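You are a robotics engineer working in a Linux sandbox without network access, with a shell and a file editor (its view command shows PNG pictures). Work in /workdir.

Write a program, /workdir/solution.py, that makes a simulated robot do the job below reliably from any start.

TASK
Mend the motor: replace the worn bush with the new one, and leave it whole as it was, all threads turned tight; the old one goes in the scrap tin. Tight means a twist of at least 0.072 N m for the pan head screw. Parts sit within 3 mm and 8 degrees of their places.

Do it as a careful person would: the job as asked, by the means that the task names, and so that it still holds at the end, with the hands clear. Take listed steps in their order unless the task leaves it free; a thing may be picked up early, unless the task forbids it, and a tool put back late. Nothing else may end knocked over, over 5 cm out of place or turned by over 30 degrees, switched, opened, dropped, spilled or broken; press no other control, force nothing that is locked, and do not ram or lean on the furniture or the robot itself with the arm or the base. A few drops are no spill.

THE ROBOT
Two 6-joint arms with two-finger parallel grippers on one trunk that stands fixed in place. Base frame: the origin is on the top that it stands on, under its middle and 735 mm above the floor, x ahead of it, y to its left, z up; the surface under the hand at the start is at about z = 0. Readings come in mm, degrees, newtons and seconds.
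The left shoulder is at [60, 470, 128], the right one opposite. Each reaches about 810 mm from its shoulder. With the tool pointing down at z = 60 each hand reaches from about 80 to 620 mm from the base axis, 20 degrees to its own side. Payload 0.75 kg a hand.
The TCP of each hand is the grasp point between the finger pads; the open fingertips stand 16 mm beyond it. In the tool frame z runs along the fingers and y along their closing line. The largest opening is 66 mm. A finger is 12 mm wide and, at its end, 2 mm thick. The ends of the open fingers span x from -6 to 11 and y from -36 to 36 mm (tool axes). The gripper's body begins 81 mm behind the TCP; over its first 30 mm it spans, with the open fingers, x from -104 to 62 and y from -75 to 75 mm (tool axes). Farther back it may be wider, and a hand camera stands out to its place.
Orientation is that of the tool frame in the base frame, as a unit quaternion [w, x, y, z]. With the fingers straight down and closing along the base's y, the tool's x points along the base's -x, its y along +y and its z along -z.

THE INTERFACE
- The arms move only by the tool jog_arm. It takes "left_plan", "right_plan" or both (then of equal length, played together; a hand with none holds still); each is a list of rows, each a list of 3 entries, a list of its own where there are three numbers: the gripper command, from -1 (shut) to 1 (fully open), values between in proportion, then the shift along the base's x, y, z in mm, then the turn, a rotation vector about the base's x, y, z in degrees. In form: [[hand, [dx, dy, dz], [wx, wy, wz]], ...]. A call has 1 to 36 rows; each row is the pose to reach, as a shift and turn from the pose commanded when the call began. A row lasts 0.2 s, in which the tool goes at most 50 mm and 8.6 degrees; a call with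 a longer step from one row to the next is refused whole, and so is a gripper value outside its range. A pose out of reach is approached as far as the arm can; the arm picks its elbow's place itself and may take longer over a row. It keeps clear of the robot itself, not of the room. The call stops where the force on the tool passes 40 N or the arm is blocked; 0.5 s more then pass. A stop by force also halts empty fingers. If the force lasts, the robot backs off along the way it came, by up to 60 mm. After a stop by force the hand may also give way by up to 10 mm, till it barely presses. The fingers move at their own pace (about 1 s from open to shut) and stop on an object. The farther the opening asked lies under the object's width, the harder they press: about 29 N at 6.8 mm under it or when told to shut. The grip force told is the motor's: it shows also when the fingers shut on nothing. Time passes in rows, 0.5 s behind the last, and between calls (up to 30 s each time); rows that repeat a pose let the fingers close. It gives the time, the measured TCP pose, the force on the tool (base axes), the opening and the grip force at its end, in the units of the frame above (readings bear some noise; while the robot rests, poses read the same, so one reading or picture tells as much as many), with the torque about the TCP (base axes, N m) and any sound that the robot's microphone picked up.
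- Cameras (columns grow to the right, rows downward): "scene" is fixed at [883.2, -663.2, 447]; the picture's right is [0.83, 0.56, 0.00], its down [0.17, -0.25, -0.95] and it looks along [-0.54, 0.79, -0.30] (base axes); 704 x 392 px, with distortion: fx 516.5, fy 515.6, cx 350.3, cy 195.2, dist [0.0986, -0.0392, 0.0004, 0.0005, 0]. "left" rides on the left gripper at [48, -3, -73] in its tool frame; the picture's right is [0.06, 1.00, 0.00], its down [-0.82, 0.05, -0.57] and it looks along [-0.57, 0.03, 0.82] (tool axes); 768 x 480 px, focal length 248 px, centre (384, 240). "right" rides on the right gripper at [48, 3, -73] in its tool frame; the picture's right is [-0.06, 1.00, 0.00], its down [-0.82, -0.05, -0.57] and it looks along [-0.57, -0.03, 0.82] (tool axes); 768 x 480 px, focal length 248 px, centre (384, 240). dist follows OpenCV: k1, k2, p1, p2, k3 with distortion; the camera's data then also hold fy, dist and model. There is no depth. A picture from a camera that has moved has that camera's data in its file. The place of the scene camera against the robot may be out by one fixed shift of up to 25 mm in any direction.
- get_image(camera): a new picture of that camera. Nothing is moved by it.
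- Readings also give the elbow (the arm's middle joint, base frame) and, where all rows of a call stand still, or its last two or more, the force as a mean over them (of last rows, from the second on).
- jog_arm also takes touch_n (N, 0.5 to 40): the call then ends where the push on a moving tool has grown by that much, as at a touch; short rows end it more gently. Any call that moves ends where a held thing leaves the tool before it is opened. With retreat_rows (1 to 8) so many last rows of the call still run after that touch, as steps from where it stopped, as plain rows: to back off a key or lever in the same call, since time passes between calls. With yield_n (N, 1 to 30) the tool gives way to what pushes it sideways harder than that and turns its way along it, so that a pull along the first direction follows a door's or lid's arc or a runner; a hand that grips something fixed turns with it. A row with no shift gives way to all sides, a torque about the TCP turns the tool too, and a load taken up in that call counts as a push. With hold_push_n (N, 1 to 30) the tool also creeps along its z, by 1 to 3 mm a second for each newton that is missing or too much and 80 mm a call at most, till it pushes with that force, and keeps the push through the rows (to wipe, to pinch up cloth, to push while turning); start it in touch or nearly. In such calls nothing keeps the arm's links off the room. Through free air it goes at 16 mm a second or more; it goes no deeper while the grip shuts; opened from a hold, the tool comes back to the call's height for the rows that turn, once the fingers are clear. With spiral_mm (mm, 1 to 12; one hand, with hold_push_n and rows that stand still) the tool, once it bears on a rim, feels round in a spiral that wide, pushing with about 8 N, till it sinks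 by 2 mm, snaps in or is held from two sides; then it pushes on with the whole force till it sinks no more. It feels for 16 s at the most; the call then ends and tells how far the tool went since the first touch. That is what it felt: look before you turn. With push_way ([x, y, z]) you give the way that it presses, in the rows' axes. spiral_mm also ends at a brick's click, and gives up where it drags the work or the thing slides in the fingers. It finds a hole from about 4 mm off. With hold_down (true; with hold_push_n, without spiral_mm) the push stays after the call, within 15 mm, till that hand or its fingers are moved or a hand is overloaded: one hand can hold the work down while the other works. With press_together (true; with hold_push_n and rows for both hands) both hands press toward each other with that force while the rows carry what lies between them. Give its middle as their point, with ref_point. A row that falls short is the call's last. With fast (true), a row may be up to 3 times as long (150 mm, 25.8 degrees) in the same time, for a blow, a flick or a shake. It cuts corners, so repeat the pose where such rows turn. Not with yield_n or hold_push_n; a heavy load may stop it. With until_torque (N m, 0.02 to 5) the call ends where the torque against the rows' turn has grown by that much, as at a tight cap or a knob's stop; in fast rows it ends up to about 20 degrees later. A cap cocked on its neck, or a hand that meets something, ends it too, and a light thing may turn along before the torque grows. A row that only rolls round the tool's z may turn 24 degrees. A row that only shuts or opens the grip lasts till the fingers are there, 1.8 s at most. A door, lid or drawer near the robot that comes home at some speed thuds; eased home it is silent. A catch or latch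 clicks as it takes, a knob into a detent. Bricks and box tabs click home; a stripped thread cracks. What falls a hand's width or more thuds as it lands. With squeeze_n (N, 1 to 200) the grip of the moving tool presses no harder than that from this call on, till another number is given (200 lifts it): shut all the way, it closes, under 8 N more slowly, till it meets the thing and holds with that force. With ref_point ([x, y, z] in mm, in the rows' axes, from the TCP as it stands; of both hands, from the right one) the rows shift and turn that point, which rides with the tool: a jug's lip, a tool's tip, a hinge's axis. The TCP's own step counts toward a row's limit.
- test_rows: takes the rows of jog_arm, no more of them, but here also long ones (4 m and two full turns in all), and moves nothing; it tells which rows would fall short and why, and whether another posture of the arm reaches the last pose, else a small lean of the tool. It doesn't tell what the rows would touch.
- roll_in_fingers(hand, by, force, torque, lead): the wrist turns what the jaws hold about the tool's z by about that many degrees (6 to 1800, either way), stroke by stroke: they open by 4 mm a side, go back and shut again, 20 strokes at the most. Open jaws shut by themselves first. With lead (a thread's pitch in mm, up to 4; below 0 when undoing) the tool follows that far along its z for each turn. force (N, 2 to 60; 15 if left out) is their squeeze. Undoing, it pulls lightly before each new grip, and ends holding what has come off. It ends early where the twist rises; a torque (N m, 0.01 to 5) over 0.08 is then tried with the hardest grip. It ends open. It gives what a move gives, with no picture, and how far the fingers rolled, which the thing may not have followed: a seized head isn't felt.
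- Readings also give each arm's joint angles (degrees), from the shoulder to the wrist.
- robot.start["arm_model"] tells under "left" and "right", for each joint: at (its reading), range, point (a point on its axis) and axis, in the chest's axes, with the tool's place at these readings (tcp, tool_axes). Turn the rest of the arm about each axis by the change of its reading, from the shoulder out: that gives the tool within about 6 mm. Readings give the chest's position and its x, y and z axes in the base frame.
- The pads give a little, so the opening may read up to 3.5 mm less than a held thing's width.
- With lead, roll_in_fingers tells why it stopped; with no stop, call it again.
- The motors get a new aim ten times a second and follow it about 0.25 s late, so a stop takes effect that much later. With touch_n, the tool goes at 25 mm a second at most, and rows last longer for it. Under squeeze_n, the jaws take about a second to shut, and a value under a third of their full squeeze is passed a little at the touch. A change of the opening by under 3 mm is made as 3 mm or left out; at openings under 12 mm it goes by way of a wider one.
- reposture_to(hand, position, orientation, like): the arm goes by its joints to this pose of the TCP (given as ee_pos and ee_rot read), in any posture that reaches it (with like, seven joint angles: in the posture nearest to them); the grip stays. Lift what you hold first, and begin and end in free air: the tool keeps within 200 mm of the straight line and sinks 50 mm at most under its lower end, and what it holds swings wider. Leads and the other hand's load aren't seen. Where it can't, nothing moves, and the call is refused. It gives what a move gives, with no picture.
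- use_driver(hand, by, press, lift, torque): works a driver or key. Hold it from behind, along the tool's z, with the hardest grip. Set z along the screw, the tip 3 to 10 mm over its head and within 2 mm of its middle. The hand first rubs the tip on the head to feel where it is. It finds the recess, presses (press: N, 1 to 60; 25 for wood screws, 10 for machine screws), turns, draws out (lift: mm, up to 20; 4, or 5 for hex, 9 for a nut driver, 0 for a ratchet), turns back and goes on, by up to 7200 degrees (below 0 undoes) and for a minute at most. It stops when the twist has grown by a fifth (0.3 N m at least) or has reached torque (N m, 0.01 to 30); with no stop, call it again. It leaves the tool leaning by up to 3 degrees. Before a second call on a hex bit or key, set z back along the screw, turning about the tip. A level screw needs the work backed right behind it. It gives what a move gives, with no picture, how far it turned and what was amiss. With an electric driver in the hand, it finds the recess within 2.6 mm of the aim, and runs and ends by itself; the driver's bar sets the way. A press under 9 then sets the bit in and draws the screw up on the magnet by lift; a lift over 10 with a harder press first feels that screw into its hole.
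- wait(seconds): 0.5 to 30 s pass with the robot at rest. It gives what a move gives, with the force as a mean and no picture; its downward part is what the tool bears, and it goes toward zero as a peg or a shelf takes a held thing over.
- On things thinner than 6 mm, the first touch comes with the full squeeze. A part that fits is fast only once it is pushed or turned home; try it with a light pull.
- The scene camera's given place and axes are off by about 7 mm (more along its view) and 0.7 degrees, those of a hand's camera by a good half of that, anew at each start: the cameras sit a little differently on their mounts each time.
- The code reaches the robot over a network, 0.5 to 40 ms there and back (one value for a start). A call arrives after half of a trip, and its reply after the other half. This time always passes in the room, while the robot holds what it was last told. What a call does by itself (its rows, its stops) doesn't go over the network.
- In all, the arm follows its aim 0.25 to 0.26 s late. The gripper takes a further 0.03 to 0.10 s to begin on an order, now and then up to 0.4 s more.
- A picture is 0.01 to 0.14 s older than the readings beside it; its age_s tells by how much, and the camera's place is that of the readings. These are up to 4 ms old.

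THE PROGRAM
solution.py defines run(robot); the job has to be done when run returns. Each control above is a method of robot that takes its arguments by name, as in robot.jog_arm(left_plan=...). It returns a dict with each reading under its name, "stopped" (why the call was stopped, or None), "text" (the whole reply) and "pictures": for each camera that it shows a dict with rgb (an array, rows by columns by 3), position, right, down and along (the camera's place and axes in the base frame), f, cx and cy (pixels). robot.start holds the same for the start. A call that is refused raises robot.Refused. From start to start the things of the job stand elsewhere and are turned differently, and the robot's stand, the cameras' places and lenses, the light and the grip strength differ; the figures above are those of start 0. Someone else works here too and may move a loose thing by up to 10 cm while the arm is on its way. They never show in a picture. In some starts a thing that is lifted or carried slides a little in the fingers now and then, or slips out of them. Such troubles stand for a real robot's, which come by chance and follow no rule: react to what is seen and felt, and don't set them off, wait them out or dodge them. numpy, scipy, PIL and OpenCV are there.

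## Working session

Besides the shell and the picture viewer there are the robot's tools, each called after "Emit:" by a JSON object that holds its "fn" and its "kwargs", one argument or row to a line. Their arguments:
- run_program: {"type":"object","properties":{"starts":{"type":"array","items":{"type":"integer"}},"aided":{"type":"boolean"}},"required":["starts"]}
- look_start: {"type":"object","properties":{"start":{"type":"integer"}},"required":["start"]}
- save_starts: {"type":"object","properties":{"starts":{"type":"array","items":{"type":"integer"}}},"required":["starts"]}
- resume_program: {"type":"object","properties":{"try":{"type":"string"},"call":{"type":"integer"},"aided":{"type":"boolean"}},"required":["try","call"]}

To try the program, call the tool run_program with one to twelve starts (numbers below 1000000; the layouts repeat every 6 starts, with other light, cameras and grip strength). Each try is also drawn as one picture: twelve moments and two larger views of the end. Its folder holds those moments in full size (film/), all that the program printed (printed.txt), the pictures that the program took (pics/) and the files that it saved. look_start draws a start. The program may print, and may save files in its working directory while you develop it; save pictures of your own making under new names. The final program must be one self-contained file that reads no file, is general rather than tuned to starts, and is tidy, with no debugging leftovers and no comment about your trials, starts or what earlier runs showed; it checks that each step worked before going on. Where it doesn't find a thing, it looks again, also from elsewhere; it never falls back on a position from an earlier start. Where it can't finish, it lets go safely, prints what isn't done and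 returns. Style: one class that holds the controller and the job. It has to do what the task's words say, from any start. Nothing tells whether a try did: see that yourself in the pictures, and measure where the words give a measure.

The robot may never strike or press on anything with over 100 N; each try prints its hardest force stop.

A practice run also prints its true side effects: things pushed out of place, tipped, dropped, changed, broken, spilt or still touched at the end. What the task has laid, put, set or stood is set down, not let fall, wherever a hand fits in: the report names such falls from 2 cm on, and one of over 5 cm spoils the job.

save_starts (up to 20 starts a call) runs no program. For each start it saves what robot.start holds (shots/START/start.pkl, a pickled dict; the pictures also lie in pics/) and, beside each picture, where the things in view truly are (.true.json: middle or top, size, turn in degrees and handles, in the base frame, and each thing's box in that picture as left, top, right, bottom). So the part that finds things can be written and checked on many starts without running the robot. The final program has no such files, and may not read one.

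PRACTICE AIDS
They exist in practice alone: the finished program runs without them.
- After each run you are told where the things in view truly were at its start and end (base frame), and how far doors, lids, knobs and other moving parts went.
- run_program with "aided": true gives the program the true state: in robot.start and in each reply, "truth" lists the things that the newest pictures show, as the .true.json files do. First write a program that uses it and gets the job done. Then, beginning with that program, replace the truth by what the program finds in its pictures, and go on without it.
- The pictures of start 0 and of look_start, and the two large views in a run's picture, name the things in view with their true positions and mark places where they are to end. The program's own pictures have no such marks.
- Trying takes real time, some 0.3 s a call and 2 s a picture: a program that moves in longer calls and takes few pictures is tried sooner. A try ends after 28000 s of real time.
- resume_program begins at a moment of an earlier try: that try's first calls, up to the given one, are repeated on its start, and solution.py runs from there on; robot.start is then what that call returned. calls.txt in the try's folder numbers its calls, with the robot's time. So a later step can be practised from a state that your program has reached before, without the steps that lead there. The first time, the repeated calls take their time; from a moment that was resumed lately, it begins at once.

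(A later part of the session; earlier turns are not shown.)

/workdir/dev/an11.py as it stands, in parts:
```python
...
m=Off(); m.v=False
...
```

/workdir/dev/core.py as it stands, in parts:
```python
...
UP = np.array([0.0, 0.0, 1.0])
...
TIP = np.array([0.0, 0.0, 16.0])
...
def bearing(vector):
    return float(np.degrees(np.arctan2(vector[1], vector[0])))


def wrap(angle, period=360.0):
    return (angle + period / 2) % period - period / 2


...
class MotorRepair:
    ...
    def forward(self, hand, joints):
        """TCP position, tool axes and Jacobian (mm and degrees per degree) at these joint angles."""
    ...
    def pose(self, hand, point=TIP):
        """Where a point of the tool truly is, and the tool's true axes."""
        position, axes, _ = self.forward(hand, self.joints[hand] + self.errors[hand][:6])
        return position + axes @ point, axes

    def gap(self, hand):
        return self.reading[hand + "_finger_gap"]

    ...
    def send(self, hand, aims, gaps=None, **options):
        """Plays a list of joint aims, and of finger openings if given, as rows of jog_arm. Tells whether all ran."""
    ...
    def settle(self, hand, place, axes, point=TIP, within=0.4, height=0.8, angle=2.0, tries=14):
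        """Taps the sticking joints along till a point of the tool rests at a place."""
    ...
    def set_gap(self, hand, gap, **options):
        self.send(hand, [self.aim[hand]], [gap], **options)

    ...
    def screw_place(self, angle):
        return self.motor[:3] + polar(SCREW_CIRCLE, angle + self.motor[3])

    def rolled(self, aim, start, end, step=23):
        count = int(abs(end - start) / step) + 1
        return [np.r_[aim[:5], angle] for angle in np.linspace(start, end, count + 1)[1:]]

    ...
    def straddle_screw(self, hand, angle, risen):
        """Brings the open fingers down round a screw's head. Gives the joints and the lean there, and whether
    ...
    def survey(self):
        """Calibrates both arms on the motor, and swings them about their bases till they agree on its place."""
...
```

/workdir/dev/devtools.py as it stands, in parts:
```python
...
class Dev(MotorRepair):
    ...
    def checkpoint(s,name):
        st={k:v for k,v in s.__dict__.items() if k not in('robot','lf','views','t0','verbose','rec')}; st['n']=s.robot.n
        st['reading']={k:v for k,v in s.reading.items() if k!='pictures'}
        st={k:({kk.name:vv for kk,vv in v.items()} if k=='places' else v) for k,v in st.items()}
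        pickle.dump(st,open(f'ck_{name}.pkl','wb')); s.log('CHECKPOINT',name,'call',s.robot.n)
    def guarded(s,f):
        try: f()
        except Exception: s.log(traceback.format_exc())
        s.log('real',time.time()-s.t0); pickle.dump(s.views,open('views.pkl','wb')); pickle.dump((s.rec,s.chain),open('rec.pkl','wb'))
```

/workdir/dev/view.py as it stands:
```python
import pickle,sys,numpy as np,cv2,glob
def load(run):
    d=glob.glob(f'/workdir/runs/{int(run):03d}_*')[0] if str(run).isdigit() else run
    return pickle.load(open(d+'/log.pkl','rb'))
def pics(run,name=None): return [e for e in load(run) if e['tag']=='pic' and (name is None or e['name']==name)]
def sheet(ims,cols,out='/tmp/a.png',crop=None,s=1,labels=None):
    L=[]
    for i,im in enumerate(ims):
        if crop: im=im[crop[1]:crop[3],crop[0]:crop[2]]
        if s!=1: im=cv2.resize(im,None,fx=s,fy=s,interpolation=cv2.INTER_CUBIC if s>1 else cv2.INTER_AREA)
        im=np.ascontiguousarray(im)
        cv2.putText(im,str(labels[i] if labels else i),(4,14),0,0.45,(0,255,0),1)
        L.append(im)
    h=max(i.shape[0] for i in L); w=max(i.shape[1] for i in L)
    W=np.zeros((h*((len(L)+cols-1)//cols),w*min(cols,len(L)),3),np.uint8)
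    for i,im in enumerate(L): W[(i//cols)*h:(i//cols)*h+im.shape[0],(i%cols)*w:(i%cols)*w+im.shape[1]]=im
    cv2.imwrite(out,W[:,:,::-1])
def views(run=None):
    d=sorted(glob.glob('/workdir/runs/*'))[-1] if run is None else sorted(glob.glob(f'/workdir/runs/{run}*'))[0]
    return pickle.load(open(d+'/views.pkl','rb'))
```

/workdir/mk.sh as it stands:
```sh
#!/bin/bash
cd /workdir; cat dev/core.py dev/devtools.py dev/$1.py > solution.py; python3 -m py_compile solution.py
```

```bash
cd /workdir && ./L 200 | grep -v "] tap\|] settled\|^\[[^]]*\] pressing\|STOP\|] screw\|cap moved" | head -120
```

```text
[644 1229s] posts 3 [ 0.21 -0.05 -0.06] [ 0.01 -0.12  0.02 -0.02 -0.03  0.14]
[654 1240s] took oil slinger [ 4.43  0.   20.33] [ 4.74 -0.45 20.22] 0.75 18.9 3.6
[659 1249s] set down oil slinger [ 1.38 -1.12 -2.07] [-0.8, -1.0, 4.6]
[665 1254s] ring oil slinger [ 386.25 -197.93   12.  ] 0.63 0.98 [ 0.64 -0.11] -0.93
[671 1260s] posts 3 [-0.04 -0.19  0.06] [ 0.04 -0.09 -0.14  0.09  0.1   0.  ]
[685 1274s] took bush retainer [10.2 -0.  31.7] [ 7.73 -0.34 32.43] 0.84 27.8 32.9
[690 1285s] set down bush retainer [ 0.17 -1.69 -1.25] [-4.5, -2.3, 12.1]
[696 1290s] ring bush retainer [ 392.99 -265.31   12.  ] 0.54 0.89 [0.02 0.02] -0.23
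[700 1292s] ring bush retainer [ 393.14 -265.39   12.  ] 0.54 0.89 [0.02 0.03] -0.35
[711 1303s] took bush retainer [ 8.94 -0.   29.47] [ 8.22 -0.15 29.7 ] 0.89 27.7 33.3
[715 1310s] posts 3 [-0.26  0.08  0.04] [ 0.   -0.05 -0.06  0.05  0.05 -0.  ]
[715 1310s] in hand bush retainer [-0.09 -0.27 -0.  ] [ 0.11 -0.16 -0.  ] [ 0.4   0.22 -0.  ] 0.85
[729 1326s] push 15 [0.3, 0.3, 13.7] [3.29 4.29 0.02] 0
[730 1327s] push 20 [-4.2, -3.9, 18.8] [ 3.37  4.28 -0.01] 0
[731 1328s] HEARD  snap snap
[731 1328s] push 25 [-0.9, -1.8, 22.3] [ 3.25  4.06 -1.58] 1
[737 1334s] posts 3 [ 0.27  0.17 -0.  ] [-0.01 -0.08 -0.02  0.03  0.03  0.05]
[737 1334s] SEATED bush retainer [-0.25  0.02  1.09] 0.78 1
[737 1334s] CHECKPOINT on2 call 737
[737 1334s] TRUTH [(' slinger', [374.0, -201.0, 16.0], 0), ('retainer', [430.0, -50.0, 95.0], 0), ('orn bush', [390.0, 252.0, 26.0], 0), ('er motor', [415.0, -50.0, 87.0], 0)]
[743 1340s] ring oil slinger [ 386.56 -198.05   12.  ] 0.63 0.98 [ 0.65 -0.12] -0.91
[750 1348s] took oil slinger [ 5.98  0.   19.62] [ 6.29 -0.12 19.52] 0.91 17.8 3.7
[755 1355s] posts 3 [-0.08 -0.17  0.03] [ 0.   -0.09 -0.05  0.04  0.05  0.05]
[755 1355s] in hand oil slinger [ 0.14 -0.02 -0.  ] [ 0.02 -0.22 -0.  ] [-0.86 -1.4  -0.01] 0.93
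[767 1373s] AGAIN oil slinger
[771 1380s] set down oil slinger [ 2.15 -0.47 -2.14] [-0.7, -0.4, 5.0]
[777 1385s] ring oil slinger [ 388.48 -198.96   12.  ] 0.63 0.98 [ 0.64 -0.11] -0.91
[785 1394s] took oil slinger [ 3.56  0.   19.44] [ 3.07 -0.03 19.61] 0.87 17.8 4.8
[790 1401s] posts 3 [ 0.08  0.33 -0.11] [ 0.02 -0.08 -0.05  0.04  0.03  0.04]
[790 1401s] in hand oil slinger [ 0.44 -0.08 -0.  ] [-0.08 -0.02 -0.02] [-3.69  0.45 -0.18] 0.87
[809 1420s] posts 3 [0.28 0.09 0.1 ] [ 0.02 -0.06 -0.08  0.04  0.06  0.02]
[809 1420s] SEATED oil slinger [ 0.11 -0.4   1.57] 0.89 0
[809 1420s] CHECKPOINT on3 call 809
[809 1420s] TRUTH [(' slinger', [430.0, -50.0, 114.0], 0), ('retainer', [430.0, -50.0, 95.0], 0), ('orn bush', [390.0, 252.0, 26.0], 0), ('er motor', [415.0, -50.0, 87.0], 0)]
[814 1428s] posts 3 [ 0.4  -0.31 -0.37] [-0.06 -0.09  0.05  0.15  0.01 -0.06]
[834 1447s] cap in hand [-0.88 -0.47 -0.72] [-0.22 -0.27  0.2 ] 29
[844 1463s] cap in hand [ 0.02 -0.03  0.07] [-0.25 -0.    0.04] 26
[847 1467s] cap in hand [-0.02  0.05 -0.08] [-0.03 -0.08 -0.01] 24
[847 1467s] heads [[0.1, 0.2], [1.2, 0.2], [-0.0, 0.3], [0.5, 0.5]] [0.93 0.85 0.8  0.55]
[847 1467s] pattern [ 0.53  0.32 -0.61] [0.41 0.41 0.4  0.  ]
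[851 1470s] heights [6.75 4.5  6.25 5.25] [18.03 17.37 17.56 17.84]
[851 1470s] TRUE ([([430.0, -50.0, 121.0], 1)], [(128.0, 1), (127.0, 1), (127.0, 1), (128.0, 1)])
[861 1479s] heights [4.5  4.   3.5  4.75] [6.77 4.77 5.8  5.74]
[861 1479s] TRUE ([([430.0, -50.0, 109.0], 2)], [(117.0, 2), (115.0, 0), (116.0, 2), (116.0, 2)])
[861 1479s] VERDICT [ 0.   -0.73 -1.    0.25] [3.83 5.6  4.8  4.86]
[867 1489s] CHECKPOINT capon call 867
[867 1489s] TRUTH [(' end cap', [430.0, -50.0, 104.0], 0), ('ad screw', [404.0, -25.0, 115.0], 0), ('ad screw', [404.0, -76.0, 115.0], 0), ('ad screw', [455.0, -75.0, 115.0], 0), ('ad screw', [455.0, 
[895 1591s] miss 1710 top 3.6 [-0.42  0.55  4.85] 6.1 0.0
[910 1634s] torque 0.07 False 99.06 3.13 7.4
[913 1640s] torque 0.07 True 11.77 2.28 7.4
[916 1646s] torque 0.07 True 12.14 0.73 7.4
[917 1650s] miss 270 top 2.5 [0.6  1.87 3.95] 0.0 25.6
[920 1655s] torque 0.07 True 28.95 0.24 7.7
[922 1659s] CHECKPOINT t225 call 922
[922 1659s] TRUTH [(' end cap', [430.0, -50.0, 104.0], 0), ('ad screw', [405.0, -25.0, 115.0], 0), ('ad screw', [405.0, -75.0, 110.0], 0), ('ad screw', [456.0, -75.0, 115.0], 0), ('ad screw', [455.0, 
[956 1767s] miss 1144 top 4.5 [0.1  1.99 6.6 ] 5.8 1.3
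[960 1780s] miss 1276 top 4.3 [-0.51  2.68  7.37] 5.0 0.1
[1002 1889s] torque 0.07 False 53.61 1.12 7.5
[1005 1895s] torque 0.07 True 18.5 1.03 0.0
[1007 1901s] torque 0.07 False 53.41 1.04 7.4
[1009 1907s] torque 0.07 False 53.32 1.03 7.4
[1011 1914s] torque 0.07 False 53.44 0.95 7.2
[1014 1921s] torque 0.07 True 53.52 1.16 0.0
[1016 1927s] torque 0.07 False 53.41 1.13 7.4
[1018 1934s] torque 0.07 False 53.72 0.99 7.4
[1020 1940s] torque 0.07 False 53.64 1.05 7.4
[1022 1947s] torque 0.07 False 53.4 1.23 7.4
[1024 1952s] torque 0.07 False 53.42 1.28 7.4
[1026 1958s] torque 0.07 False 53.23 1.28 7.2
[1039 1972s] torque 0.07 False 53.46 0.99 7.4
[1042 1978s] torque 0.07 True 31.79 1.14 0.0
[1044 1984s] torque 0.07 False 53.36 1.22 7.4
[1046 1991s] torque 0.07 False 53.67 0.97 7.4
[1048 1997s] torque 0.07 False 53.36 1.09 7.4
[1061 2012s] torque 0.07 False 53.45 1.16 7.4
[1063 2018s] torque 0.07 False 53.45 0.88 7.4
[1065 2023s] torque 0.07 False 53.35 1.01 7.4
[1068 2029s] torque 0.07 True 33.24 1.22 0.0
[1071 2038s] torque 0.07 True 53.46 0.9 0.0
[1073 2040s] CHECKPOINT t45 call 1073
[1073 2040s] TRUTH [(' end cap', [431.0, -49.0, 104.0], 0), ('ad screw', [405.0, -24.0, 115.0], 0), ('ad screw', [406.0, -75.0, 110.0], 0), ('ad screw', [457.0, -74.0, 115.0], 0), ('ad screw', [456.0,
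[1116 2177s] torque 0.07 True 18.32 -0.24 7.4
[1119 2186s] torque 0.07 True 49.54 0.3 0.0
[1120 2190s] miss 180 top 2.5 [ 5.04 -5.23  2.8 ] 0.0 25.4
[1123 2195s] torque 0.07 True 24.52 1.57 0.0
[1126 2202s] torque 0.07 True 34.01 -0.23 0.0
[1129 2210s] torque 0.07 True 54.41 0.13 0.0
[1132 2218s] torque 0.07 True 50.22 -0.09 0.0
[1135 2224s] torque 0.07 True 20.61 -0.07 7.4
[1150 2240s] torque 0.07 True 19.72 0.09 7.4
[1153 2247s] torque 0.07 True 20.4 -0.08 7.4
[1167 2262s] torque 0.07 True 20.81 -0.22 7.4
[1170 2270s] torque 0.07 True 30.22 1.76 0.0
[1173 2277s] torque 0.07 True 21.25 0.69 7.4
[1176 2280s] CHECKPOINT t315 call 1176
[1176 2280s] TRUTH [(' end cap', [431.0, -50.0, 104.0], 0), ('ad screw', [406.0, -25.0, 115.0], 0), ('ad screw', [405.0, -75.0, 110.0], 0), ('ad screw', [456.0, -76.0, 110.0], 0), ('ad screw', [457.0,
[1204 2375s] miss 1530 top 3.9 [ 0.5 -0.6  6.1] 6.1 0.0
[1222 2413s] miss 2070 top 3.0 [-6.95  0.29  1.44] 6.1 1.8
[1224 2420s] miss 2160 top 2.8 [-8.5   1.67  1.53] 5.6 2.3
[1225 2422s] miss 2160 top 2.7 [-7.59  0.35  1.28] 5.8 1.8
[1245 2446s] torque 0.07 True 28.05 0.79 7.4
[1248 2453s] torque 0.07 True 28.33 1.05 7.4
[1251 2460s] torque 0.07 True 33.64 0.73 7.4
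[1253 2464s] CHECKPOINT t135 call 1253
[1253 2464s] TRUTH [(' end cap', [428.0, -49.0, 104.0], 0), ('ad screw', [402.0, -24.0, 110.0], 0), ('ad screw', [403.0, -75.0, 110.0], 0), ('ad screw', [454.0, -74.0, 110.0], 0), ('ad screw', [453.0,
[1255 2470s] CHECKPOINT end call 1255
[1255 2470s] TRUTH [(' end cap', [428.0, -49.0, 103.0], 0), ('ad screw', [402.0, -24.0, 110.0], 0), ('ad screw', [403.0, -75.0, 110.0], 0), ('ad screw', [454.0, -74.0, 110.0], 0), ('ad screw', [453.0,
[1255 2470s] real 1395.55
```

```bash
cd /workdir
python3 - <<'E'
import sys; sys.path.insert(0,'/workdir/dev')
from an11 import *
for run in ('050_start33','050_start39','050_start41','052_start3'):
    V=views(run)
    for v in [V[1]]+V[-3:]:
        H=[t for t in v['truth'] or [] if 'head' in t['name']]
        print(run,v['n'],[(round(bearing(np.array(t['centre'])-[430,-50,0])/45)*45%360,t['centre'][2],t['yaw']) for t in H])
print(H[0])
E
grep -h "torque" runs/050_start{33,39,41}/log.txt | awk '{print $1,$4,$5,$6,$7,$8}' | grep -v " 0.04 \| 0.05 " | tr '\n' ';' | cut -c1-2500; ls runs/052_start3; tail -5 runs/052_start3/printed.txt
```

```text
050_start33 10 [(135, 110.0, 90.0), (225, 110.0, 90.0), (315, 110.0, 90.0), (45, 110.0, 90.0)]
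050_start33 1135 [(135, 112.0, -150.0), (225, 110.0, 134.0), (315, 110.0, -108.0), (45, 110.0, 41.0)]
050_start33 1151 [(135, 111.0, -143.0), (225, 110.0, 134.0), (315, 110.0, -108.0), (45, 110.0, 42.0)]
050_start33 1183 [(135, 110.0, 91.0), (225, 110.0, 134.0), (315, 110.0, -108.0), (45, 110.0, 42.0)]
050_start39 10 [(135, 110.0, 90.0), (225, 110.0, 90.0), (315, 110.0, 90.0), (45, 110.0, 90.0)]
050_start39 1334 [(135, 110.0, 67.0), (225, 110.0, 132.0), (315, 110.0, 35.0), (45, 110.0, -129.0)]
050_start39 1345 [(135, 110.0, 67.0), (225, 110.0, 132.0), (315, 110.0, 35.0), (45, 110.0, -129.0)]
050_start39 1360 [(135, 110.0, 61.0), (225, 110.0, 131.0), (315, 110.0, 35.0), (45, 110.0, -130.0)]
050_start41 9 [(225, 110.0, 90.0), (315, 110.0, 90.0), (45, 110.0, 90.0)]
050_start41 923 [(135, 111.0, -42.0), (225, 110.0, 88.0), (315, 110.0, 159.0), (45, 110.0, 126.0)]
050_start41 939 [(135, 110.0, -59.0), (225, 110.0, 88.0), (315, 110.0, 159.0), (45, 110.0, 126.0)]
050_start41 967 [(135, 110.0, 53.0), (225, 110.0, 88.0), (315, 110.0, 159.0), (45, 110.0, 126.0)]
052_start3 654 [(270, 48.0, 151.0), (270, 48.0, 95.0)]
052_start3 1181 [(135, 115.0, 162.0), (225, 110.0, 147.0), (315, 110.0, 99.0), (45, 110.0, 97.0)]
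052_start3 1215 [(135, 111.0, 70.0), (225, 110.0, 148.0), (315, 110.0, 99.0), (45, 110.0, 98.0)]
052_start3 1231 [(135, 110.0, 149.0), (225, 110.0, 148.0), (315, 110.0, 100.0), (45, 110.0, 98.0)]
{'name': 'pan head screw', 'centre': [403.0, -23.0, 110.0], 'size': [9.0, 9.0, 18.0], 'yaw': 149.0, 'tilt': 0, 'foot_top_z': [101.0, 119.0]}
[852 0.07 False 99.31 0.2 7.6;[854 stopped in row 13 (right;[855 0.07 True 86.88 2.04 7.2;[857 0.07 False 99.29 1.15 7.6;[859 stopped in row 5 (right;[860 0.07 True 32.08 0.95 7.6;[948 0.07 False 53.3 1.3 7.6;[950 stopped in row 7 (right;[951 0.07 True 45.92 1.29 0.0;[953 0.07 False 53.11 1.22 7.6;[955 stopped in row 4 (right;[956 0.07 True 26.01 1.19 7.6;[1073 stopped in row 8 (right;[1074 0.07 True 53.49 -0.04 7.2;[1090 0.07 True 80.31 0.16 0.0;[1094 0.07 True 74.76 0.81 0.0;[1097 0.07 False 99.51 0.91 7.6;[1101 0.07 True 35.43 1.91 0.0;[1171 stopped in row 6 (right;[1172 0.07 True 39.16 0.62 7.6;[1174 stopped in row 12 (right;[1175 0.07 True 79.55 1.87 7.6;[1063 stopped in row 3 (right;[1064 0.07 True 7.53 2.72 0.0;[1067 0.07 False 99.31 1.02 7.4;[1070 0.07 True 61.63 2.13 0.0;[1150 0.07 False 53.75 0.93 7.2;[1152 0.07 False 53.24 1.1 7.2;[1155 stopped in row 7 (right;[1156 0.07 True 42.35 0.91 0.0;[1170 stopped in row 7 (right;[1171 0.07 True 45.4 0.62 7.4;[1254 0.07 True 66.74 0.85 0.0;[1258 0.07 True 29.76 1.79 0.0;[1326 0.07 True 41.46 1.08 0.0;[1351 stopped in row 4 (right;[1352 0.07 True 23.88 0.73 7.2;[700 stopped in row 7 (right;[701 0.07 True 37.84 1.75 7.3;[703 stopped in row 7 (right;[704 0.07 True 40.74 1.98 7.3;[789 stopped in row 3 (right;[790 0.07 True 11.93 0.63 7.3;[792 stopped in row 3 (right;[793 0.07 True 15.81 0.83 7.3;[858 stopped in row 3 (right;[859 0.07 True 12.52 0.35 7.3;[863 0.07 True 51.23 2.05 0.0;[955 stopped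 in row 4 (right;[956 0.07 True 20.68 0.57 7.3;[959 0.07 True 57.5 1.41 0.0;
calls.txt
ck_capon.pkl
ck_end.pkl
ck_on2.pkl
ck_on3.pkl
ck_t135.pkl
ck_t225.pkl
ck_t315.pkl
ck_t45.pkl
film
film.png
log.txt
pics
printed.txt
rec.pkl
solution.py
views.pkl
```

```bash
cd /workdir && python3 - <<'E'
import sys; sys.path.insert(0,'/workdir/dev')
from an11 import *
V=views('052_start3')
for v in V:
    if v['n']>860:
        H=[t for t in v['truth'] or [] if 'head' in t['name']]; C=[t for t in v['truth'] if 'end cap' in t['name']][0]
        print(v['n'],sorted((round(bearing(np.array(t['centre'])-[430,-50,0])/45)*45%360,t['centre'][2],t['yaw']) for t in H),C['centre'],C['yaw'])
rec,chain=pickle.load(open('runs/052_start3/rec.pkl','rb')); st=pickle.load(open('runs/052_start3/ck_t45.pkl','rb')); m.__dict__.update(st)
for r in rec:
    if 998<r['n']<1027 or 1060<r['n']<1073:
        p,a,_=m.forward('right',r['q']+m.errors['right'][:6])
        print(r['n'],len(r['aims']),(p+a@TIP-m.screw_place(45)),'q6',r['q'][5].round(1),'lag',(r['aims'][-1][5]-r['q'][5]).round(2),'F',r['F'],'M',r['M'],r['gap'],r['ok'])
E
sed -n '1004,1006p;1008p' runs/052_start3/calls.txt | cut -c1-250; sed -n '/^    def straddle_screw/,/^    def undo_screw/p' dev/core.py | head -5
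```

```text
861 [(45, 115.0, 119.0), (135, 116.0, 162.0), (225, 117.0, 171.0), (315, 116.0, 123.0)] [430.0, -50.0, 109.0] 91.0
872 [(45, 115.0, 119.0), (135, 115.0, 163.0), (225, 115.0, 171.0), (315, 115.0, 123.0)] [430.0, -50.0, 104.0] 90.0
927 [(45, 115.0, 119.0), (135, 115.0, 163.0), (225, 110.0, 148.0), (315, 115.0, 123.0)] [430.0, -50.0, 104.0] 90.0
974 [(45, 111.0, -170.0), (135, 115.0, 162.0), (225, 110.0, 148.0), (315, 115.0, 123.0)] [431.0, -49.0, 104.0] 90.0
1034 [(45, 110.0, 94.0), (135, 115.0, 163.0), (225, 110.0, 148.0), (315, 115.0, 124.0)] [431.0, -49.0, 104.0] 90.0
1056 [(45, 110.0, 96.0), (135, 115.0, 163.0), (225, 110.0, 148.0), (315, 115.0, 124.0)] [431.0, -49.0, 104.0] 90.0
1078 [(45, 110.0, 98.0), (135, 115.0, 163.0), (225, 110.0, 148.0), (315, 115.0, 124.0)] [431.0, -49.0, 104.0] 90.0
1143 [(45, 110.0, 96.0), (135, 115.0, 161.0), (225, 110.0, 147.0), (315, 110.0, 100.0)] [431.0, -51.0, 104.0] 88.0
1161 [(45, 110.0, 97.0), (135, 115.0, 162.0), (225, 110.0, 147.0), (315, 110.0, 99.0)] [431.0, -51.0, 104.0] 89.0
1181 [(45, 110.0, 97.0), (135, 115.0, 162.0), (225, 110.0, 147.0), (315, 110.0, 99.0)] [431.0, -50.0, 104.0] 89.0
1215 [(45, 110.0, 98.0), (135, 111.0, 70.0), (225, 110.0, 148.0), (315, 110.0, 99.0)] [429.0, -49.0, 104.0] 90.0
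1231 [(45, 110.0, 98.0), (135, 110.0, 149.0), (225, 110.0, 148.0), (315, 110.0, 100.0)] [429.0, -49.0, 104.0] 90.0
999 2 [-0.08 -0.3   8.23] q6 3.0 lag 0.03 F [-2.8, -2.5, -1.8] M [0.03, 0.01, -0.01] 18.6 True
1000 3 [0.06 1.32 3.25] q6 3.1 lag 0.36 F [6.0, 6.5, 1.3] M [-0.01, 0.01, 0.09] 18.6 True
1001 9 [-1.84 -0.95  2.66] q6 -23.8 lag -0.11 F [-0.4, -1.0, 3.8] M [-0.1, 0.07, 0.05] 7.4 True
1002 7 [-0.75  0.33  2.1 ] q6 29.7 lag 0.39 F [2.4, 2.4, 6.8] M [-0.06, -0.03, 0.08] 7.5 True
1003 12 [-1.39 -0.42  2.57] q6 -23.7 lag -0.23 F [2.8, 3.3, 5.9] M [-0.06, 0.03, 0.0] 7.4 True
1005 7 [-2.23 -0.45  4.76] q6 -5.4 lag 35.5 F [-1.5, -0.8, -0.9] M [0.03, 0.0, -0.03] 0.0 False
1006 13 [-0.71  1.55  2.58] q6 -23.7 lag -0.22 F [-0.1, 1.3, 2.3] M [0.1, 0.01, -0.03] 7.4 True
1007 7 [-1.44  0.25  2.34] q6 29.5 lag 0.59 F [1.3, 0.6, 5.5] M [-0.09, 0.01, 0.02] 7.4 True
1008 12 [-1.16  0.77  2.57] q6 -23.7 lag -0.23 F [1.3, 1.1, 4.3] M [0.05, -0.05, -0.01] 7.4 True
1009 7 [-1.74  0.11  2.36] q6 29.4 lag 0.68 F [-0.3, -0.9, 4.6] M [-0.08, -0.02, 0.04] 7.4 True
1010 12 [-1.19  0.66  2.5 ] q6 -23.6 lag -0.32 F [4.6, 5.4, 7.3] M [0.01, 0.04, -0.05] 7.4 True
1011 7 [-1.88 -0.01  2.46] q6 29.5 lag 0.56 F [2.0, 1.1, 6.0] M [-0.12, 0.03, 0.09] 7.2 True
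1012 12 [-1.33 -0.07  2.71] q6 -23.5 lag -0.43 F [-2.0, -1.5, 1.5] M [0.02, 0.02, -0.05] 7.4 True
1014 7 [-1.27 -1.92  6.52] q6 29.6 lag 0.48 F [-4.3, -3.8, -1.3] M [0.0, -0.03, -0.04] 0.0 False
1015 12 [-1.41 -0.69  2.67] q6 -23.6 lag -0.32 F [-4.4, -4.0, -0.5] M [0.03, 0.01, -0.06] 7.4 True
1016 7 [-1.11  0.16  2.37] q6 29.5 lag 0.59 F [1.1, -0.4, 3.8] M [-0.06, -0.05, 0.05] 7.4 True
1017 12 [-0.83  0.76  2.54] q6 -23.7 lag -0.22 F [3.4, 4.0, 5.2] M [0.02, 0.03, -0.09] 7.4 True
1018 7 [-1.22  0.13  2.46] q6 29.8 lag 0.28 F [-2.3, -2.4, 1.8] M [-0.03, -0.09, 0.06] 7.4 True
1019 12 [-0.95  0.99  2.6 ] q6 -23.4 lag -0.55 F [3.2, 3.6, 5.4] M [-0.02, 0.07, -0.06] 7.4 True
1020 7 [-0.75  0.3   2.42] q6 29.7 lag 0.36 F [4.7, 4.7, 6.1] M [-0.09, -0.03, 0.07] 7.4 True
1021 12 [-1.14  0.56  2.77] q6 -23.5 lag -0.41 F [1.1, 2.5, 3.0] M [0.11, 0.03, -0.05] 7.4 True
1022 7 [-1.57  0.04  2.64] q6 29.5 lag 0.6 F [-2.9, -2.6, 1.7] M [-0.03, -0.06, 0.07] 7.4 True
1023 12 [-1.33 -0.16  2.82] q6 -23.5 lag -0.42 F [-1.2, -1.4, 2.8] M [0.02, 0.03, -0.11] 7.4 True
1024 7 [-1.5  -0.03  2.57] q6 29.5 lag 0.58 F [-1.4, -1.3, 3.1] M [-0.02, -0.02, 0.04] 7.4 True
1025 12 [-1.43 -0.3   2.83] q6 -23.8 lag -0.11 F [0.9, 1.4, 3.5] M [-0.02, 0.05, -0.07] 7.4 True
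1026 7 [-1.84 -0.06  2.79] q6 29.3 lag 0.77 F [-3.7, -3.3, 1.3] M [-0.02, -0.04, 0.05] 7.2 True
1061 7 [-2.07  0.03  2.57] q6 29.3 lag 0.55 F [-1.7, -1.7, 2.6] M [-0.04, -0.05, 0.1] 7.4 True
1062 12 [-1.44  0.35  2.43] q6 -23.9 lag -0.24 F [4.0, 3.9, 6.1] M [0.0, 0.05, -0.09] 7.4 True
1063 7 [-1.66  0.22  2.26] q6 29.3 lag 0.55 F [1.2, 2.6, 6.1] M [-0.07, -0.09, 0.03] 7.4 True
1064 12 [-1.9  -1.12  2.56] q6 -23.7 lag -0.42 F [-4.8, -5.9, 0.4] M [0.05, 0.02, -0.07] 7.2 True
1065 7 [-1.78 -0.02  2.44] q6 29.2 lag 0.65 F [4.4, 3.8, 7.2] M [-0.07, 0.07, 0.09] 7.4 True
1066 12 [-1.67 -0.76  2.76] q6 -24.0 lag -0.14 F [-0.6, 0.4, 3.0] M [-0.04, 0.08, -0.09] 7.4 True
1068 7 [-5.05 -3.75  5.84] q6 9.1 lag 20.76 F [-4.4, -3.2, -1.7] M [0.02, -0.06, -0.01] 0.0 False
1069 12 [-1.29 -0.01  2.44] q6 -24.0 lag -0.14 F [-0.6, 0.4, 0.3] M [0.07, -0.02, -0.05] 7.4 True
1071 7 [-1.42 -1.71  6.36] q6 29.3 lag 0.54 F [-2.8, -3.5, -1.0] M [0.03, -0.02, -0.01] 0.0 False
1072 6 [-2.87 -0.29  2.29] q6 3.4 lag -0.53 F [-5.0, -4.1, 0.3] M [0.02, -0.03, -0.06] 14.9 True
1004 1894.1 s jog_arm
1005 1894.8 s reposture_to
1006 1898.3 s jog_arm
1008 1904.4 s jog_arm
    def straddle_screw(self, hand, angle, risen):
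        """Brings the open fingers down round a screw's head. Gives the joints and the lean there, and whether
        the screw lies behind the shaft, where the arm is stretched and the fingers have little room."""
        place = self.screw_place(angle)
        far = (place - self.motor[:3]) @ unit(place - self.shoulder[hand]) > SCREW_CIRCLE / 2
```

```bash
cd /workdir && cat > dev/exp29.py <<'E'
def run(robot):
    s=Dev(robot); s.guarded(lambda: go(s))
def yaw(s,a):
    s.robot.get_image(camera='right')
    T=[t for t in s.robot.truth if 'centre' in t]
    H=[t for t in T if 'head' in t['name'] and abs(wrap(bearing(np.array(t['centre'])-[430,-50,0])-a))<30]; C=[t for t in T if 'end cap' in t['name']]
    return wrap(H[0]['yaw']-C[0]['yaw']) if H and C else None
def stroke(s,a,J,lean,half,way,T,zt,step=4):
    h='right'; off=s.errors[h][:6]
    s.set_gap(h,15)
    start,end=J[5]-way*half,J[5]+way*half
    s.send(h,s.rolled(s.aim[h],s.aim[h][5],start))
    axes=s.forward(h,np.r_[J[:5],start]+off)[1]; P=s.screw_place(a)
    s.settle(h,P+zt*UP,axes,within=0.9,height=0.4,angle=3,tries=8)
    p0=s.pose(h)[0]-P
    s.set_gap(h,0); p1=s.pose(h)[0]-P; g=s.gap(h); N=s.reading['right_gripper_force']; q0=s.joints[h][5]
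    s.why=''; o=dict(until_torque=T) if T else {}
    ok=s.send(h,s.rolled(s.aim[h],s.aim[h][5],end,step)[:36],**o)
    p2=s.pose(h)[0]-P
    s.log('S',a,'T',T,'why',s.why,'rolled %.0f'%(s.joints[h][5]-q0),'yaw',yaw(s,a),'z %.1f %.1f %.1f'%(p0[2],p1[2],p2[2]),'xy',p1[:2].round(1),p2[:2].round(1),'gap',g,s.gap(h),N)
    return ok
_log=Dev.log
def log(s,*a):
    if a[0]=='STOP': s.why='TORQUE' if 'torque' in a[1] else 'LEFT' if 'left the' in a[1] else a[1]; return
    _log(s,*a)
Dev.log=log
def go(s):
    s.survey(); s.checkpoint('cal'); h='right'
    for a in (225,45):
        J,lean,far=s.straddle_screw(h,a,0); half=27 if far else 50; zt=7*np.sin(np.radians(lean))+0.7
        s.log('S lean',lean,'yaw',yaw(s,a))
        for T in (0.03,0.05,0.07,0.09,0.12):
            if stroke(s,a,J,lean,half,-1,T,zt): break
        for k in range(2 if far else 0): stroke(s,a,J,lean,half,-1,None,zt,8)
        for T in (0.02,0.035,0.05,0.065,0.08,0.1,0.125,0.15,0.2):
            for k in range(3):
                if not stroke(s,a,J,lean,half,1,T,zt): break
            else: break
        s.set_gap(h,15); s.send(h,s.rolled(s.aim[h],s.aim[h][5],J[5])); s.set_gap(h,19)
        s.checkpoint('m%d'%a)
E
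./mk.sh exp29
```

```text
(no output)
```

Emit:
{"fn": "run_program", "kwargs": {
  "starts": [33,41],
  "aided": true
}}

```text
start 33: the program ran to its end; ended at 489 s after 400 calls; force stops 0; side effects: none; picture: runs/053_start33/film.png
truly, at the start (base frame, mm): new bush middle [480.0, 100.0, 22.0], turned 90.0 degrees; oil slinger middle [430.0, -50.0, 114.0], turned 90.0 degrees; vented end cap middle [430.0, -50.0, 104.0], turned 90.0 degrees; bush retainer middle [430.0, -50.0, 95.0], turned 90.0 degrees; pan head screw middle [405.0, -25.0, 110.0], turned 90.0 degrees; pan head screw middle [405.0, -75.0, 110.0], turned 90.0 degrees; pan head screw middle [455.0, -75.0, 110.0], turned 90.0 degrees; pan head screw middle [455.0, -25.0, 110.0], turned 90.0 degrees; scrap tin top [390.0, 250.0, 16.0], turned 90.0 degrees; motor leaflet middle [180.0, -73.0, 133.0], turned 88.0 degrees; customer motor middle [415.0, -50.0, 87.0], turned 90.0 degrees; motor service board middle [460.0, -50.0, 19.0], turned 90.0 degrees; scrap tin middle [390.0, 250.0, 23.0], turned 90.0 degrees; service screwdriver middle [560.0, 240.0, 27.0], turned -90.0 degrees
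truly, at the end (base frame, mm): new bush middle [480.0, 100.0, 22.0], turned 90.0 degrees; oil slinger middle [431.0, -50.0, 114.0], turned 87.0 degrees; vented end cap middle [431.0, -50.0, 104.0], turned 89.0 degrees; bush retainer middle [431.0, -50.0, 95.0], turned 89.0 degrees; pan head screw middle [406.0, -25.0, 110.0], turned 90.0 degrees; pan head screw middle [405.0, -75.0, 110.0], turned 62.0 degrees; pan head screw middle [456.0, -76.0, 110.0], turned 90.0 degrees; pan head screw middle [457.0, -25.0, 110.0], turned 77.0 degrees; scrap tin top [390.0, 250.0, 16.0], turned 90.0 degrees; customer motor middle [416.0, -50.0, 87.0], turned 89.0 degrees; motor service board middle [460.0, -50.0, 19.0], turned 90.0 degrees; scrap tin middle [390.0, 250.0, 23.0], turned 90.0 degrees; motor leaflet middle [180.0, -73.0, 133.0], turned 88.0 degrees; service screwdriver middle [560.0, 240.0, 27.0], turned -90.0 degrees

start 41: the program ran to its end; ended at 334 s after 269 calls; force stops 0; side effects: mo cover is still touched; picture: runs/053_start41/film.png
truly, at the start (base frame, mm): new bush middle [480.0, 100.0, 22.0], turned 90.0 degrees; oil slinger middle [430.0, -50.0, 114.0], turned 90.0 degrees; vented end cap middle [430.0, -50.0, 104.0], turned 90.0 degrees; bush retainer middle [430.0, -50.0, 95.0], turned 90.0 degrees; pan head screw middle [405.0, -75.0, 110.0], turned 90.0 degrees; pan head screw middle [455.0, -75.0, 110.0], turned 90.0 degrees; pan head screw middle [455.0, -25.0, 110.0], turned 90.0 degrees; scrap tin top [390.0, 250.0, 16.0], turned 90.0 degrees; customer motor middle [415.0, -50.0, 87.0], turned 90.0 degrees; motor leaflet middle [173.0, -116.0, 133.0], turned 89.0 degrees; motor service board middle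 [460.0, -50.0, 19.0], turned 90.0 degrees; scrap tin middle [390.0, 250.0, 23.0], turned 90.0 degrees; service screwdriver middle [560.0, 240.0, 27.0], turned -90.0 degrees
truly, at the end (base frame, mm): new bush middle [480.0, 100.0, 22.0], turned 90.0 degrees; oil slinger middle [431.0, -51.0, 114.0], turned 89.0 degrees; vented end cap middle [431.0, -51.0, 104.0], turned 89.0 degrees; bush retainer middle [431.0, -51.0, 95.0], turned 89.0 degrees; pan head screw middle [406.0, -25.0, 110.0], turned 89.0 degrees; pan head screw middle [405.0, -76.0, 110.0], turned 69.0 degrees; pan head screw middle [456.0, -77.0, 110.0], turned 89.0 degrees; pan head screw middle [457.0, -26.0, 110.0], turned 74.0 degrees; customer motor middle [416.0, -51.0, 87.0], turned 89.0 degrees; motor service board middle [460.0, -50.0, 19.0], turned 90.0 degrees; scrap tin middle [390.0, 250.0, 23.0], turned 90.0 degrees; service screwdriver middle [560.0, 240.0, 27.0], turned -90.0 degrees; motor leaflet middle [173.0, -116.0, 133.0], turned 89.0 degrees
```

```bash
cd /workdir && for s in 33 41; do grep "\] S \|Error\|real\|CHECK" runs/053_start$s/log.txt | cut -d' ' -f4- | cut -c1-150; done
```

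```text
cal call 65
lean 0.0 yaw 0.0
225 T 0.03 why  rolled -99 yaw 98.0 z 0.6 0.9 1.3 xy [0.6 0.1] [-0.3  0.7] gap 7.9 7.6 28.8
225 T 0.02 why TORQUE rolled 96 yaw 3.0 z 0.4 0.3 0.3 xy [-0.1 -1. ] [-1.4  0.1] gap 7.9 7.9 28.9
225 T 0.04 why TORQUE rolled 7 yaw -3.0 z 0.4 0.4 0.4 xy [-0.1 -0.4] [-0.  -0.4] gap 7.9 7.9 28.8
225 T 0.05 why TORQUE rolled 4 yaw -7.0 z 0.5 0.5 0.5 xy [-0.3 -1. ] [-0.3 -0.7] gap 7.9 7.9 29.1
225 T 0.07 why TORQUE rolled 48 yaw -11.0 z 0.8 0.9 1.3 xy [-0.2 -0.5] [-0.7 -0.4] gap 7.6 7.6 28.8
225 T 0.08 why TORQUE rolled 50 yaw -13.0 z 0.7 1.0 1.6 xy [-0.5  0.5] [-0.3  0.1] gap 7.6 7.6 29.2
225 T 0.1 why  rolled 99 yaw -16.0 z 0.4 0.4 1.3 xy [-0.2 -0.4] [ 0.3 -0.1] gap 7.9 7.6 29.2
225 T 0.1 why  rolled 99 yaw -19.0 z 0.7 1.1 1.3 xy [-0.5  0.3] [-0.4 -0.3] gap 7.6 7.6 28.8
225 T 0.1 why  rolled 99 yaw -27.0 z 0.3 0.5 1.3 xy [-0.5  0.2] [-0.1 -0.2] gap 7.6 7.6 28.9
m225 call 149
lean 12.25 yaw 0.0
45 T 0.03 why  rolled -54 yaw 0.0 z 6.4 7.6 6.3 xy [ 0.2 -0.4] [-0.4  0.8] gap 0.0 0.0 19.4
45 T None why  rolled -54 yaw 44.0 z 2.9 2.5 2.6 xy [0.9 0.3] [0.1 0.8] gap 7.2 7.6 28.6
45 T None why  rolled -53 yaw 98.0 z 2.5 3.0 2.9 xy [-0.5 -0.6] [-0.2 -0.2] gap 7.6 7.6 28.4
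45 T 0.02 why  rolled 54 yaw 47.0 z 2.8 3.0 2.9 xy [-1.2 -0.8] [-2.1 -0.2] gap 7.2 7.6 28.5
45 T 0.02 why TORQUE rolled 36 yaw 9.0 z 3.1 3.0 2.5 xy [-1.2 -0.2] [-0.8  0.2] gap 7.6 7.6 29.1
45 T 0.04 why LEFT rolled 51 yaw 5.0 z 3.0 3.0 5.4 xy [-0.8 -0.1] [0.3 0.9] gap 7.6 0.0 28.6
45 T 0.05 why LEFT rolled 45 yaw 7.0 z 2.8 2.9 5.2 xy [-0.5  0.5] [-0.8 -2.2] gap 7.6 0.0 28.7
45 T 0.07 why LEFT rolled 15 yaw 5.0 z 3.9 3.0 6.3 xy [-0.   0.6] [-1.1 -0. ] gap 7.6 0.0 28.8
45 T 0.08 why  rolled 53 yaw 5.0 z 5.4 6.1 4.5 xy [1.3 0.4] [ 4.4 -3.9] gap 0.0 0.0 22.8
45 T 0.08 why  rolled 54 yaw 4.0 z 5.7 5.5 8.7 xy [-0.8  3.3] [-0.6  2. ] gap 0.0 0.0 22.6
45 T 0.08 why LEFT rolled 25 yaw 5.0 z 3.5 3.8 6.9 xy [0.2 2.3] [0.8 1.7] gap 7.6 0.0 28.7
45 T 0.1 why LEFT rolled 36 yaw 12.0 z 2.6 2.7 5.5 xy [-0.6 -0.5] [-1.8  2.7] gap 7.6 0.0 28.9
45 T 0.12 why  rolled 53 yaw -9.0 z 2.4 2.5 2.5 xy [-0.4  1.2] [-0.7  1. ] gap 7.6 7.6 28.9
45 T 0.12 why  rolled 54 yaw -9.0 z 2.5 5.1 10.7 xy [-1.2 -1. ] [-1.3 -1. ] gap 0.0 0.0 20.0
45 T 0.12 why TORQUE rolled 39 yaw -11.0 z 2.5 2.4 2.2 xy [-0.4 -0.1] [-4.7 -2. ] gap 7.6 3.6 29.0
45 T 0.15 why  rolled 53 yaw -11.0 z 4.1 5.3 7.9 xy [ 1.8 -0.4] [ 0.9 -1. ] gap 0.0 0.0 22.6
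45 T 0.15 why LEFT rolled 53 yaw -12.0 z 2.4 2.4 5.5 xy [-1.  1.] [1.2 0.5] gap 7.6 0.0 28.8
45 T 0.2 why  rolled 53 yaw -12.0 z 2.3 2.0 2.9 xy [-0.6 -0.1] [-0.1 -0.1] gap 7.6 7.6 28.4
45 T 0.2 why  rolled 53 yaw -12.0 z 5.2 5.2 8.0 xy [-0.  0.] [0.7 1. ] gap 0.0 0.0 22.8
45 T 0.2 why LEFT rolled 9 yaw -12.0 z 2.5 2.6 6.0 xy [-0.3 -1.2] [-1.6 -0.6] gap 7.2 0.0 29.1
m45 call 400
639.08
cal call 68
lean 0.0 yaw 0.0
225 T 0.03 why  rolled -99 yaw 98.0 z 0.9 0.9 1.3 xy [0.7 0.1] [-0.3  0.8] gap 7.7 7.7 32.5
225 T 0.02 why TORQUE rolled 95 yaw 4.0 z 0.3 0.6 1.0 xy [-0.2  0.3] [-0.1  0.1] gap 8.0 7.7 33.1
225 T 0.04 why TORQUE rolled 7 yaw -2.0 z 0.5 0.8 1.0 xy [-0.  -0.2] [-0.1 -0.2] gap 7.7 7.7 32.7
225 T 0.05 why TORQUE rolled 6 yaw -6.0 z 0.3 0.4 0.5 xy [-0.3  0.4] [-0.3  0.2] gap 7.7 8.0 32.9
225 T 0.07 why TORQUE rolled 4 yaw -9.0 z 0.4 0.4 0.4 xy [-0.3  0.2] [-0.2  0.3] gap 8.0 7.7 32.7
225 T 0.08 why TORQUE rolled 47 yaw -11.0 z 0.6 0.6 1.1 xy [-0.2  0.6] [0.4 0.9] gap 7.7 7.3 32.7
225 T 0.1 why  rolled 99 yaw -15.0 z 1.0 1.0 1.3 xy [-0.3  0.1] [-0.5  0.3] gap 7.3 7.3 33.2
225 T 0.1 why  rolled 99 yaw -18.0 z 0.5 0.7 1.2 xy [-0.3  0.4] [-0.7  0.3] gap 7.3 7.3 33.3
225 T 0.1 why  rolled 99 yaw -21.0 z 0.3 0.3 1.1 xy [-0.4  0.3] [-1.9  0.5] gap 7.7 7.3 32.5
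m225 call 145
lean 10.0 yaw 0.0
45 T 0.03 why  rolled -53 yaw 0.0 z 2.0 5.7 6.2 xy [ 1.5 -0.3] [2.3 0.6] gap 0.0 0.0 23.5
45 T None why  rolled -54 yaw 0.0 z 7.4 5.3 8.3 xy [ 3.3 -0.4] [ 1.6 -0. ] gap 0.0 0.0 26.2
45 T None why  rolled -53 yaw 43.0 z 2.1 2.0 2.1 xy [0.3 0.9] [0.2 0.8] gap 7.3 7.3 33.2
45 T 0.02 why TORQUE rolled 36 yaw 10.0 z 1.8 1.8 2.5 xy [0.3 0.3] [-0.2 -0.5] gap 7.3 7.3 33.1
45 T 0.04 why TORQUE rolled 12 yaw -2.0 z 1.6 1.5 2.1 xy [0.9 0.5] [ 0.4 -0.1] gap 7.3 7.3 33.1
45 T 0.05 why TORQUE rolled 12 yaw -3.0 z 1.8 1.9 2.6 xy [ 0.2 -1.4] [-0.9 -2.4] gap 7.3 7.3 33.3
45 T 0.07 why TORQUE rolled 18 yaw -7.0 z 1.8 1.6 2.8 xy [1.3 0.6] [ 0.5 -0.4] gap 7.3 7.3 33.2
45 T 0.08 why TORQUE rolled 24 yaw -9.0 z 2.2 2.3 2.9 xy [ 0.7 -1.1] [-1.1 -2.3] gap 7.3 7.3 33.0
45 T 0.1 why  rolled 53 yaw -12.0 z 1.6 1.7 2.2 xy [ 0.9 -0.2] [-0.4 -1. ] gap 7.3 7.3 32.8
45 T 0.1 why  rolled 53 yaw -13.0 z 1.5 1.7 2.5 xy [1.3 0.2] [ 0.1 -1. ] gap 7.3 7.3 33.4
45 T 0.1 why  rolled 53 yaw -15.0 z 1.7 1.6 2.0 xy [1.3 0.1] [ 0.5 -0.9] gap 7.3 7.7 33.1
m45 call 269
412.35
```

```bash
cd /workdir
sed -e '/^def go(s)/,$d' -e "s#s=Dev(robot);#s=Dev(robot,'/workdir/runs/053_start41/ck_cal.pkl');#" -e "s/zt,step=4)/zt,step=4,sq=200)/; s/s.set_gap(h,0); p1/s.set_gap(h,0,squeeze_n=sq); p1/" dev/exp29.py > dev/exp30.py; cat >> dev/exp30.py <<'E'
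def go(s):
    h='right'; a=225
    J,lean,far=s.straddle_screw(h,a,0); zt=0.9
    for sq in (3,6,9,12,16,20,25,200):
        stroke(s,a,J,lean,20,-1,None,zt,8,sq)
        if yaw(s,a)>20: break
    stroke(s,a,J,lean,20,-1,None,zt,8)
    for sq in (3,6,9,12,16,20,25,200):
        stroke(s,a,J,lean,50 if sq==3 else 25,1,None,zt,12,sq)
    for sq in (8,14,20,26,200):
        for T in (0.02,0.03,0.04,0.05,0.06,0.07,0.08,0.09,0.1,0.11):
            if T<sq*0.0015 and sq<100 or sq>100 and T<0.06: continue
            if stroke(s,a,J,lean,30,1,T,zt,6,sq): break
    s.set_gap(h,19)
E
./mk.sh exp30
```

```text
(no output)
```

Emit:
{"fn": "resume_program", "kwargs": {
  "try": "053_start41",
  "call": 68,
  "aided": true
}}

```text
start 41: the program ran to its end; ended at 327 s after 241 calls; force stops 0; side effects: none; picture: runs/054_start41/film.png
truly, at the start (base frame, mm): new bush middle [480.0, 100.0, 22.0], turned 90.0 degrees; oil slinger middle [430.0, -50.0, 114.0], turned 90.0 degrees; vented end cap middle [430.0, -50.0, 104.0], turned 90.0 degrees; bush retainer middle [430.0, -50.0, 95.0], turned 90.0 degrees; pan head screw middle [405.0, -75.0, 110.0], turned 90.0 degrees; pan head screw middle [455.0, -75.0, 110.0], turned 90.0 degrees; pan head screw middle [455.0, -25.0, 110.0], turned 90.0 degrees; scrap tin top [390.0, 250.0, 16.0], turned 90.0 degrees; customer motor middle [415.0, -50.0, 87.0], turned 90.0 degrees; motor leaflet middle [173.0, -116.0, 133.0], turned 89.0 degrees; motor service board middle [460.0, -50.0, 19.0], turned 90.0 degrees; scrap tin middle [390.0, 250.0, 23.0], turned 90.0 degrees; service screwdriver middle [560.0, 240.0, 27.0], turned -90.0 degrees
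truly, at the end (base frame, mm): new bush middle [480.0, 100.0, 22.0], turned 90.0 degrees; oil slinger middle [430.0, -50.0, 114.0], turned 90.0 degrees; vented end cap middle [430.0, -50.0, 104.0], turned 90.0 degrees; pan head screw middle [405.0, -24.0, 110.0], turned 90.0 degrees; pan head screw middle [404.0, -75.0, 110.0], turned 71.0 degrees; pan head screw middle [455.0, -76.0, 110.0], turned 90.0 degrees; pan head screw middle [456.0, -25.0, 110.0], turned 90.0 degrees; scrap tin top [390.0, 250.0, 16.0], turned 90.0 degrees; customer motor middle [415.0, -50.0, 87.0], turned 90.0 degrees; motor service board middle [460.0, -50.0, 19.0], turned 90.0 degrees; motor leaflet middle [173.0, -116.0, 133.0], turned 89.0 degrees; scrap tin middle [390.0, 250.0, 23.0], turned 90.0 degrees; service screwdriver middle [560.0, 240.0, 27.0], turned -90.0 degrees
```

```bash
cd /workdir && grep "\] S \|Error\|real\|HEARD" runs/054_start41/log.txt | cut -d' ' -f5- | sed 's/xy.*gap/gap/' | cut -c1-150
```

```text
T None why  rolled -39 yaw 0.0 z 0.5 0.2 0.3 gap 7.7 8.8 31.1
T None why  rolled -39 yaw 26.0 z 0.8 0.9 1.1 gap 8.0 7.3 8.4
T None why  rolled -40 yaw 66.0 z 0.5 0.8 1.0 gap 7.7 7.7 32.7
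T None why  rolled 100 yaw 16.0 z 1.0 1.0 1.2 gap 7.3 8.4 31.1
T None why  rolled 49 yaw 14.0 z 0.9 0.8 1.0 gap 8.0 8.0 5.4
T None why  rolled 49 yaw -3.0 z 1.3 1.7 1.7 gap 7.7 7.7 19.3
T None why  rolled 49 yaw -3.0 z 1.9 0.1 0.3 gap 8.0 8.0 21.7
T None why  rolled 49 yaw -4.0 z 1.2 1.2 1.3 gap 7.7 7.7 14.6
T None why  rolled 49 yaw -8.0 z 1.1 1.7 1.6 gap 7.3 7.7 25.7
T None why  rolled 49 yaw -9.0 z 1.0 1.0 0.9 gap 7.3 7.7 26.7
T None why  rolled 49 yaw -14.0 z 0.5 1.0 1.1 gap 7.3 7.3 33.2
T 0.02 why TORQUE rolled 2 yaw -14.0 z 0.7 0.9 1.0 gap 8.0 8.0 22.1
T 0.03 why  rolled 60 yaw -14.0 z 0.7 0.2 0.8 gap 8.0 7.7 18.0
T 0.03 why TORQUE rolled 3 yaw -14.0 z 1.2 1.0 1.2 gap 8.0 7.7 23.4
T 0.04 why TORQUE rolled 29 yaw -14.0 z 1.1 1.2 1.3 gap 8.0 7.7 23.8
T 0.05 why  rolled 60 yaw -15.0 z 0.5 0.6 1.2 gap 8.0 7.7 21.6
T 0.03 why TORQUE rolled 17 yaw -15.0 z 0.5 0.5 0.5 gap 8.0 8.0 24.0
T 0.04 why TORQUE rolled 28 yaw -15.0 z 0.5 0.6 1.2 gap 8.0 7.7 23.9
T 0.05 why  rolled 59 yaw -16.0 z 0.5 0.2 0.4 gap 8.0 8.0 23.5
T 0.04 why TORQUE rolled 4 yaw -15.0 z 0.6 0.9 1.1 gap 7.7 7.7 24.5
T 0.05 why TORQUE rolled 33 yaw -16.0 z 1.3 1.3 1.4 gap 8.0 7.7 25.5
T 0.06 why TORQUE rolled 34 yaw -16.0 z 0.9 0.8 1.2 gap 7.7 7.7 25.2
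T 0.07 why  rolled 59 yaw -17.0 z 0.9 1.0 1.3 gap 7.7 7.7 25.3
T 0.06 why TORQUE rolled 5 yaw -16.0 z 0.6 0.8 0.9 gap 7.7 7.7 32.5
T 0.07 why TORQUE rolled 32 yaw -17.0 z 1.1 1.1 1.2 gap 7.7 7.3 33.1
T 0.08 why TORQUE rolled 33 yaw -18.0 z 0.9 1.0 1.0 gap 7.7 7.3 32.5
T 0.09 why TORQUE rolled 37 yaw -18.0 z 1.0 1.1 1.2 gap 7.7 7.7 33.1
T 0.1 why TORQUE rolled 38 yaw -19.0 z 0.9 1.0 1.1 gap 7.7 7.7 33.0
T 0.11 why  rolled 59 yaw -19.0 z 0.7 0.8 1.2 gap 7.7 7.7 33.3
```

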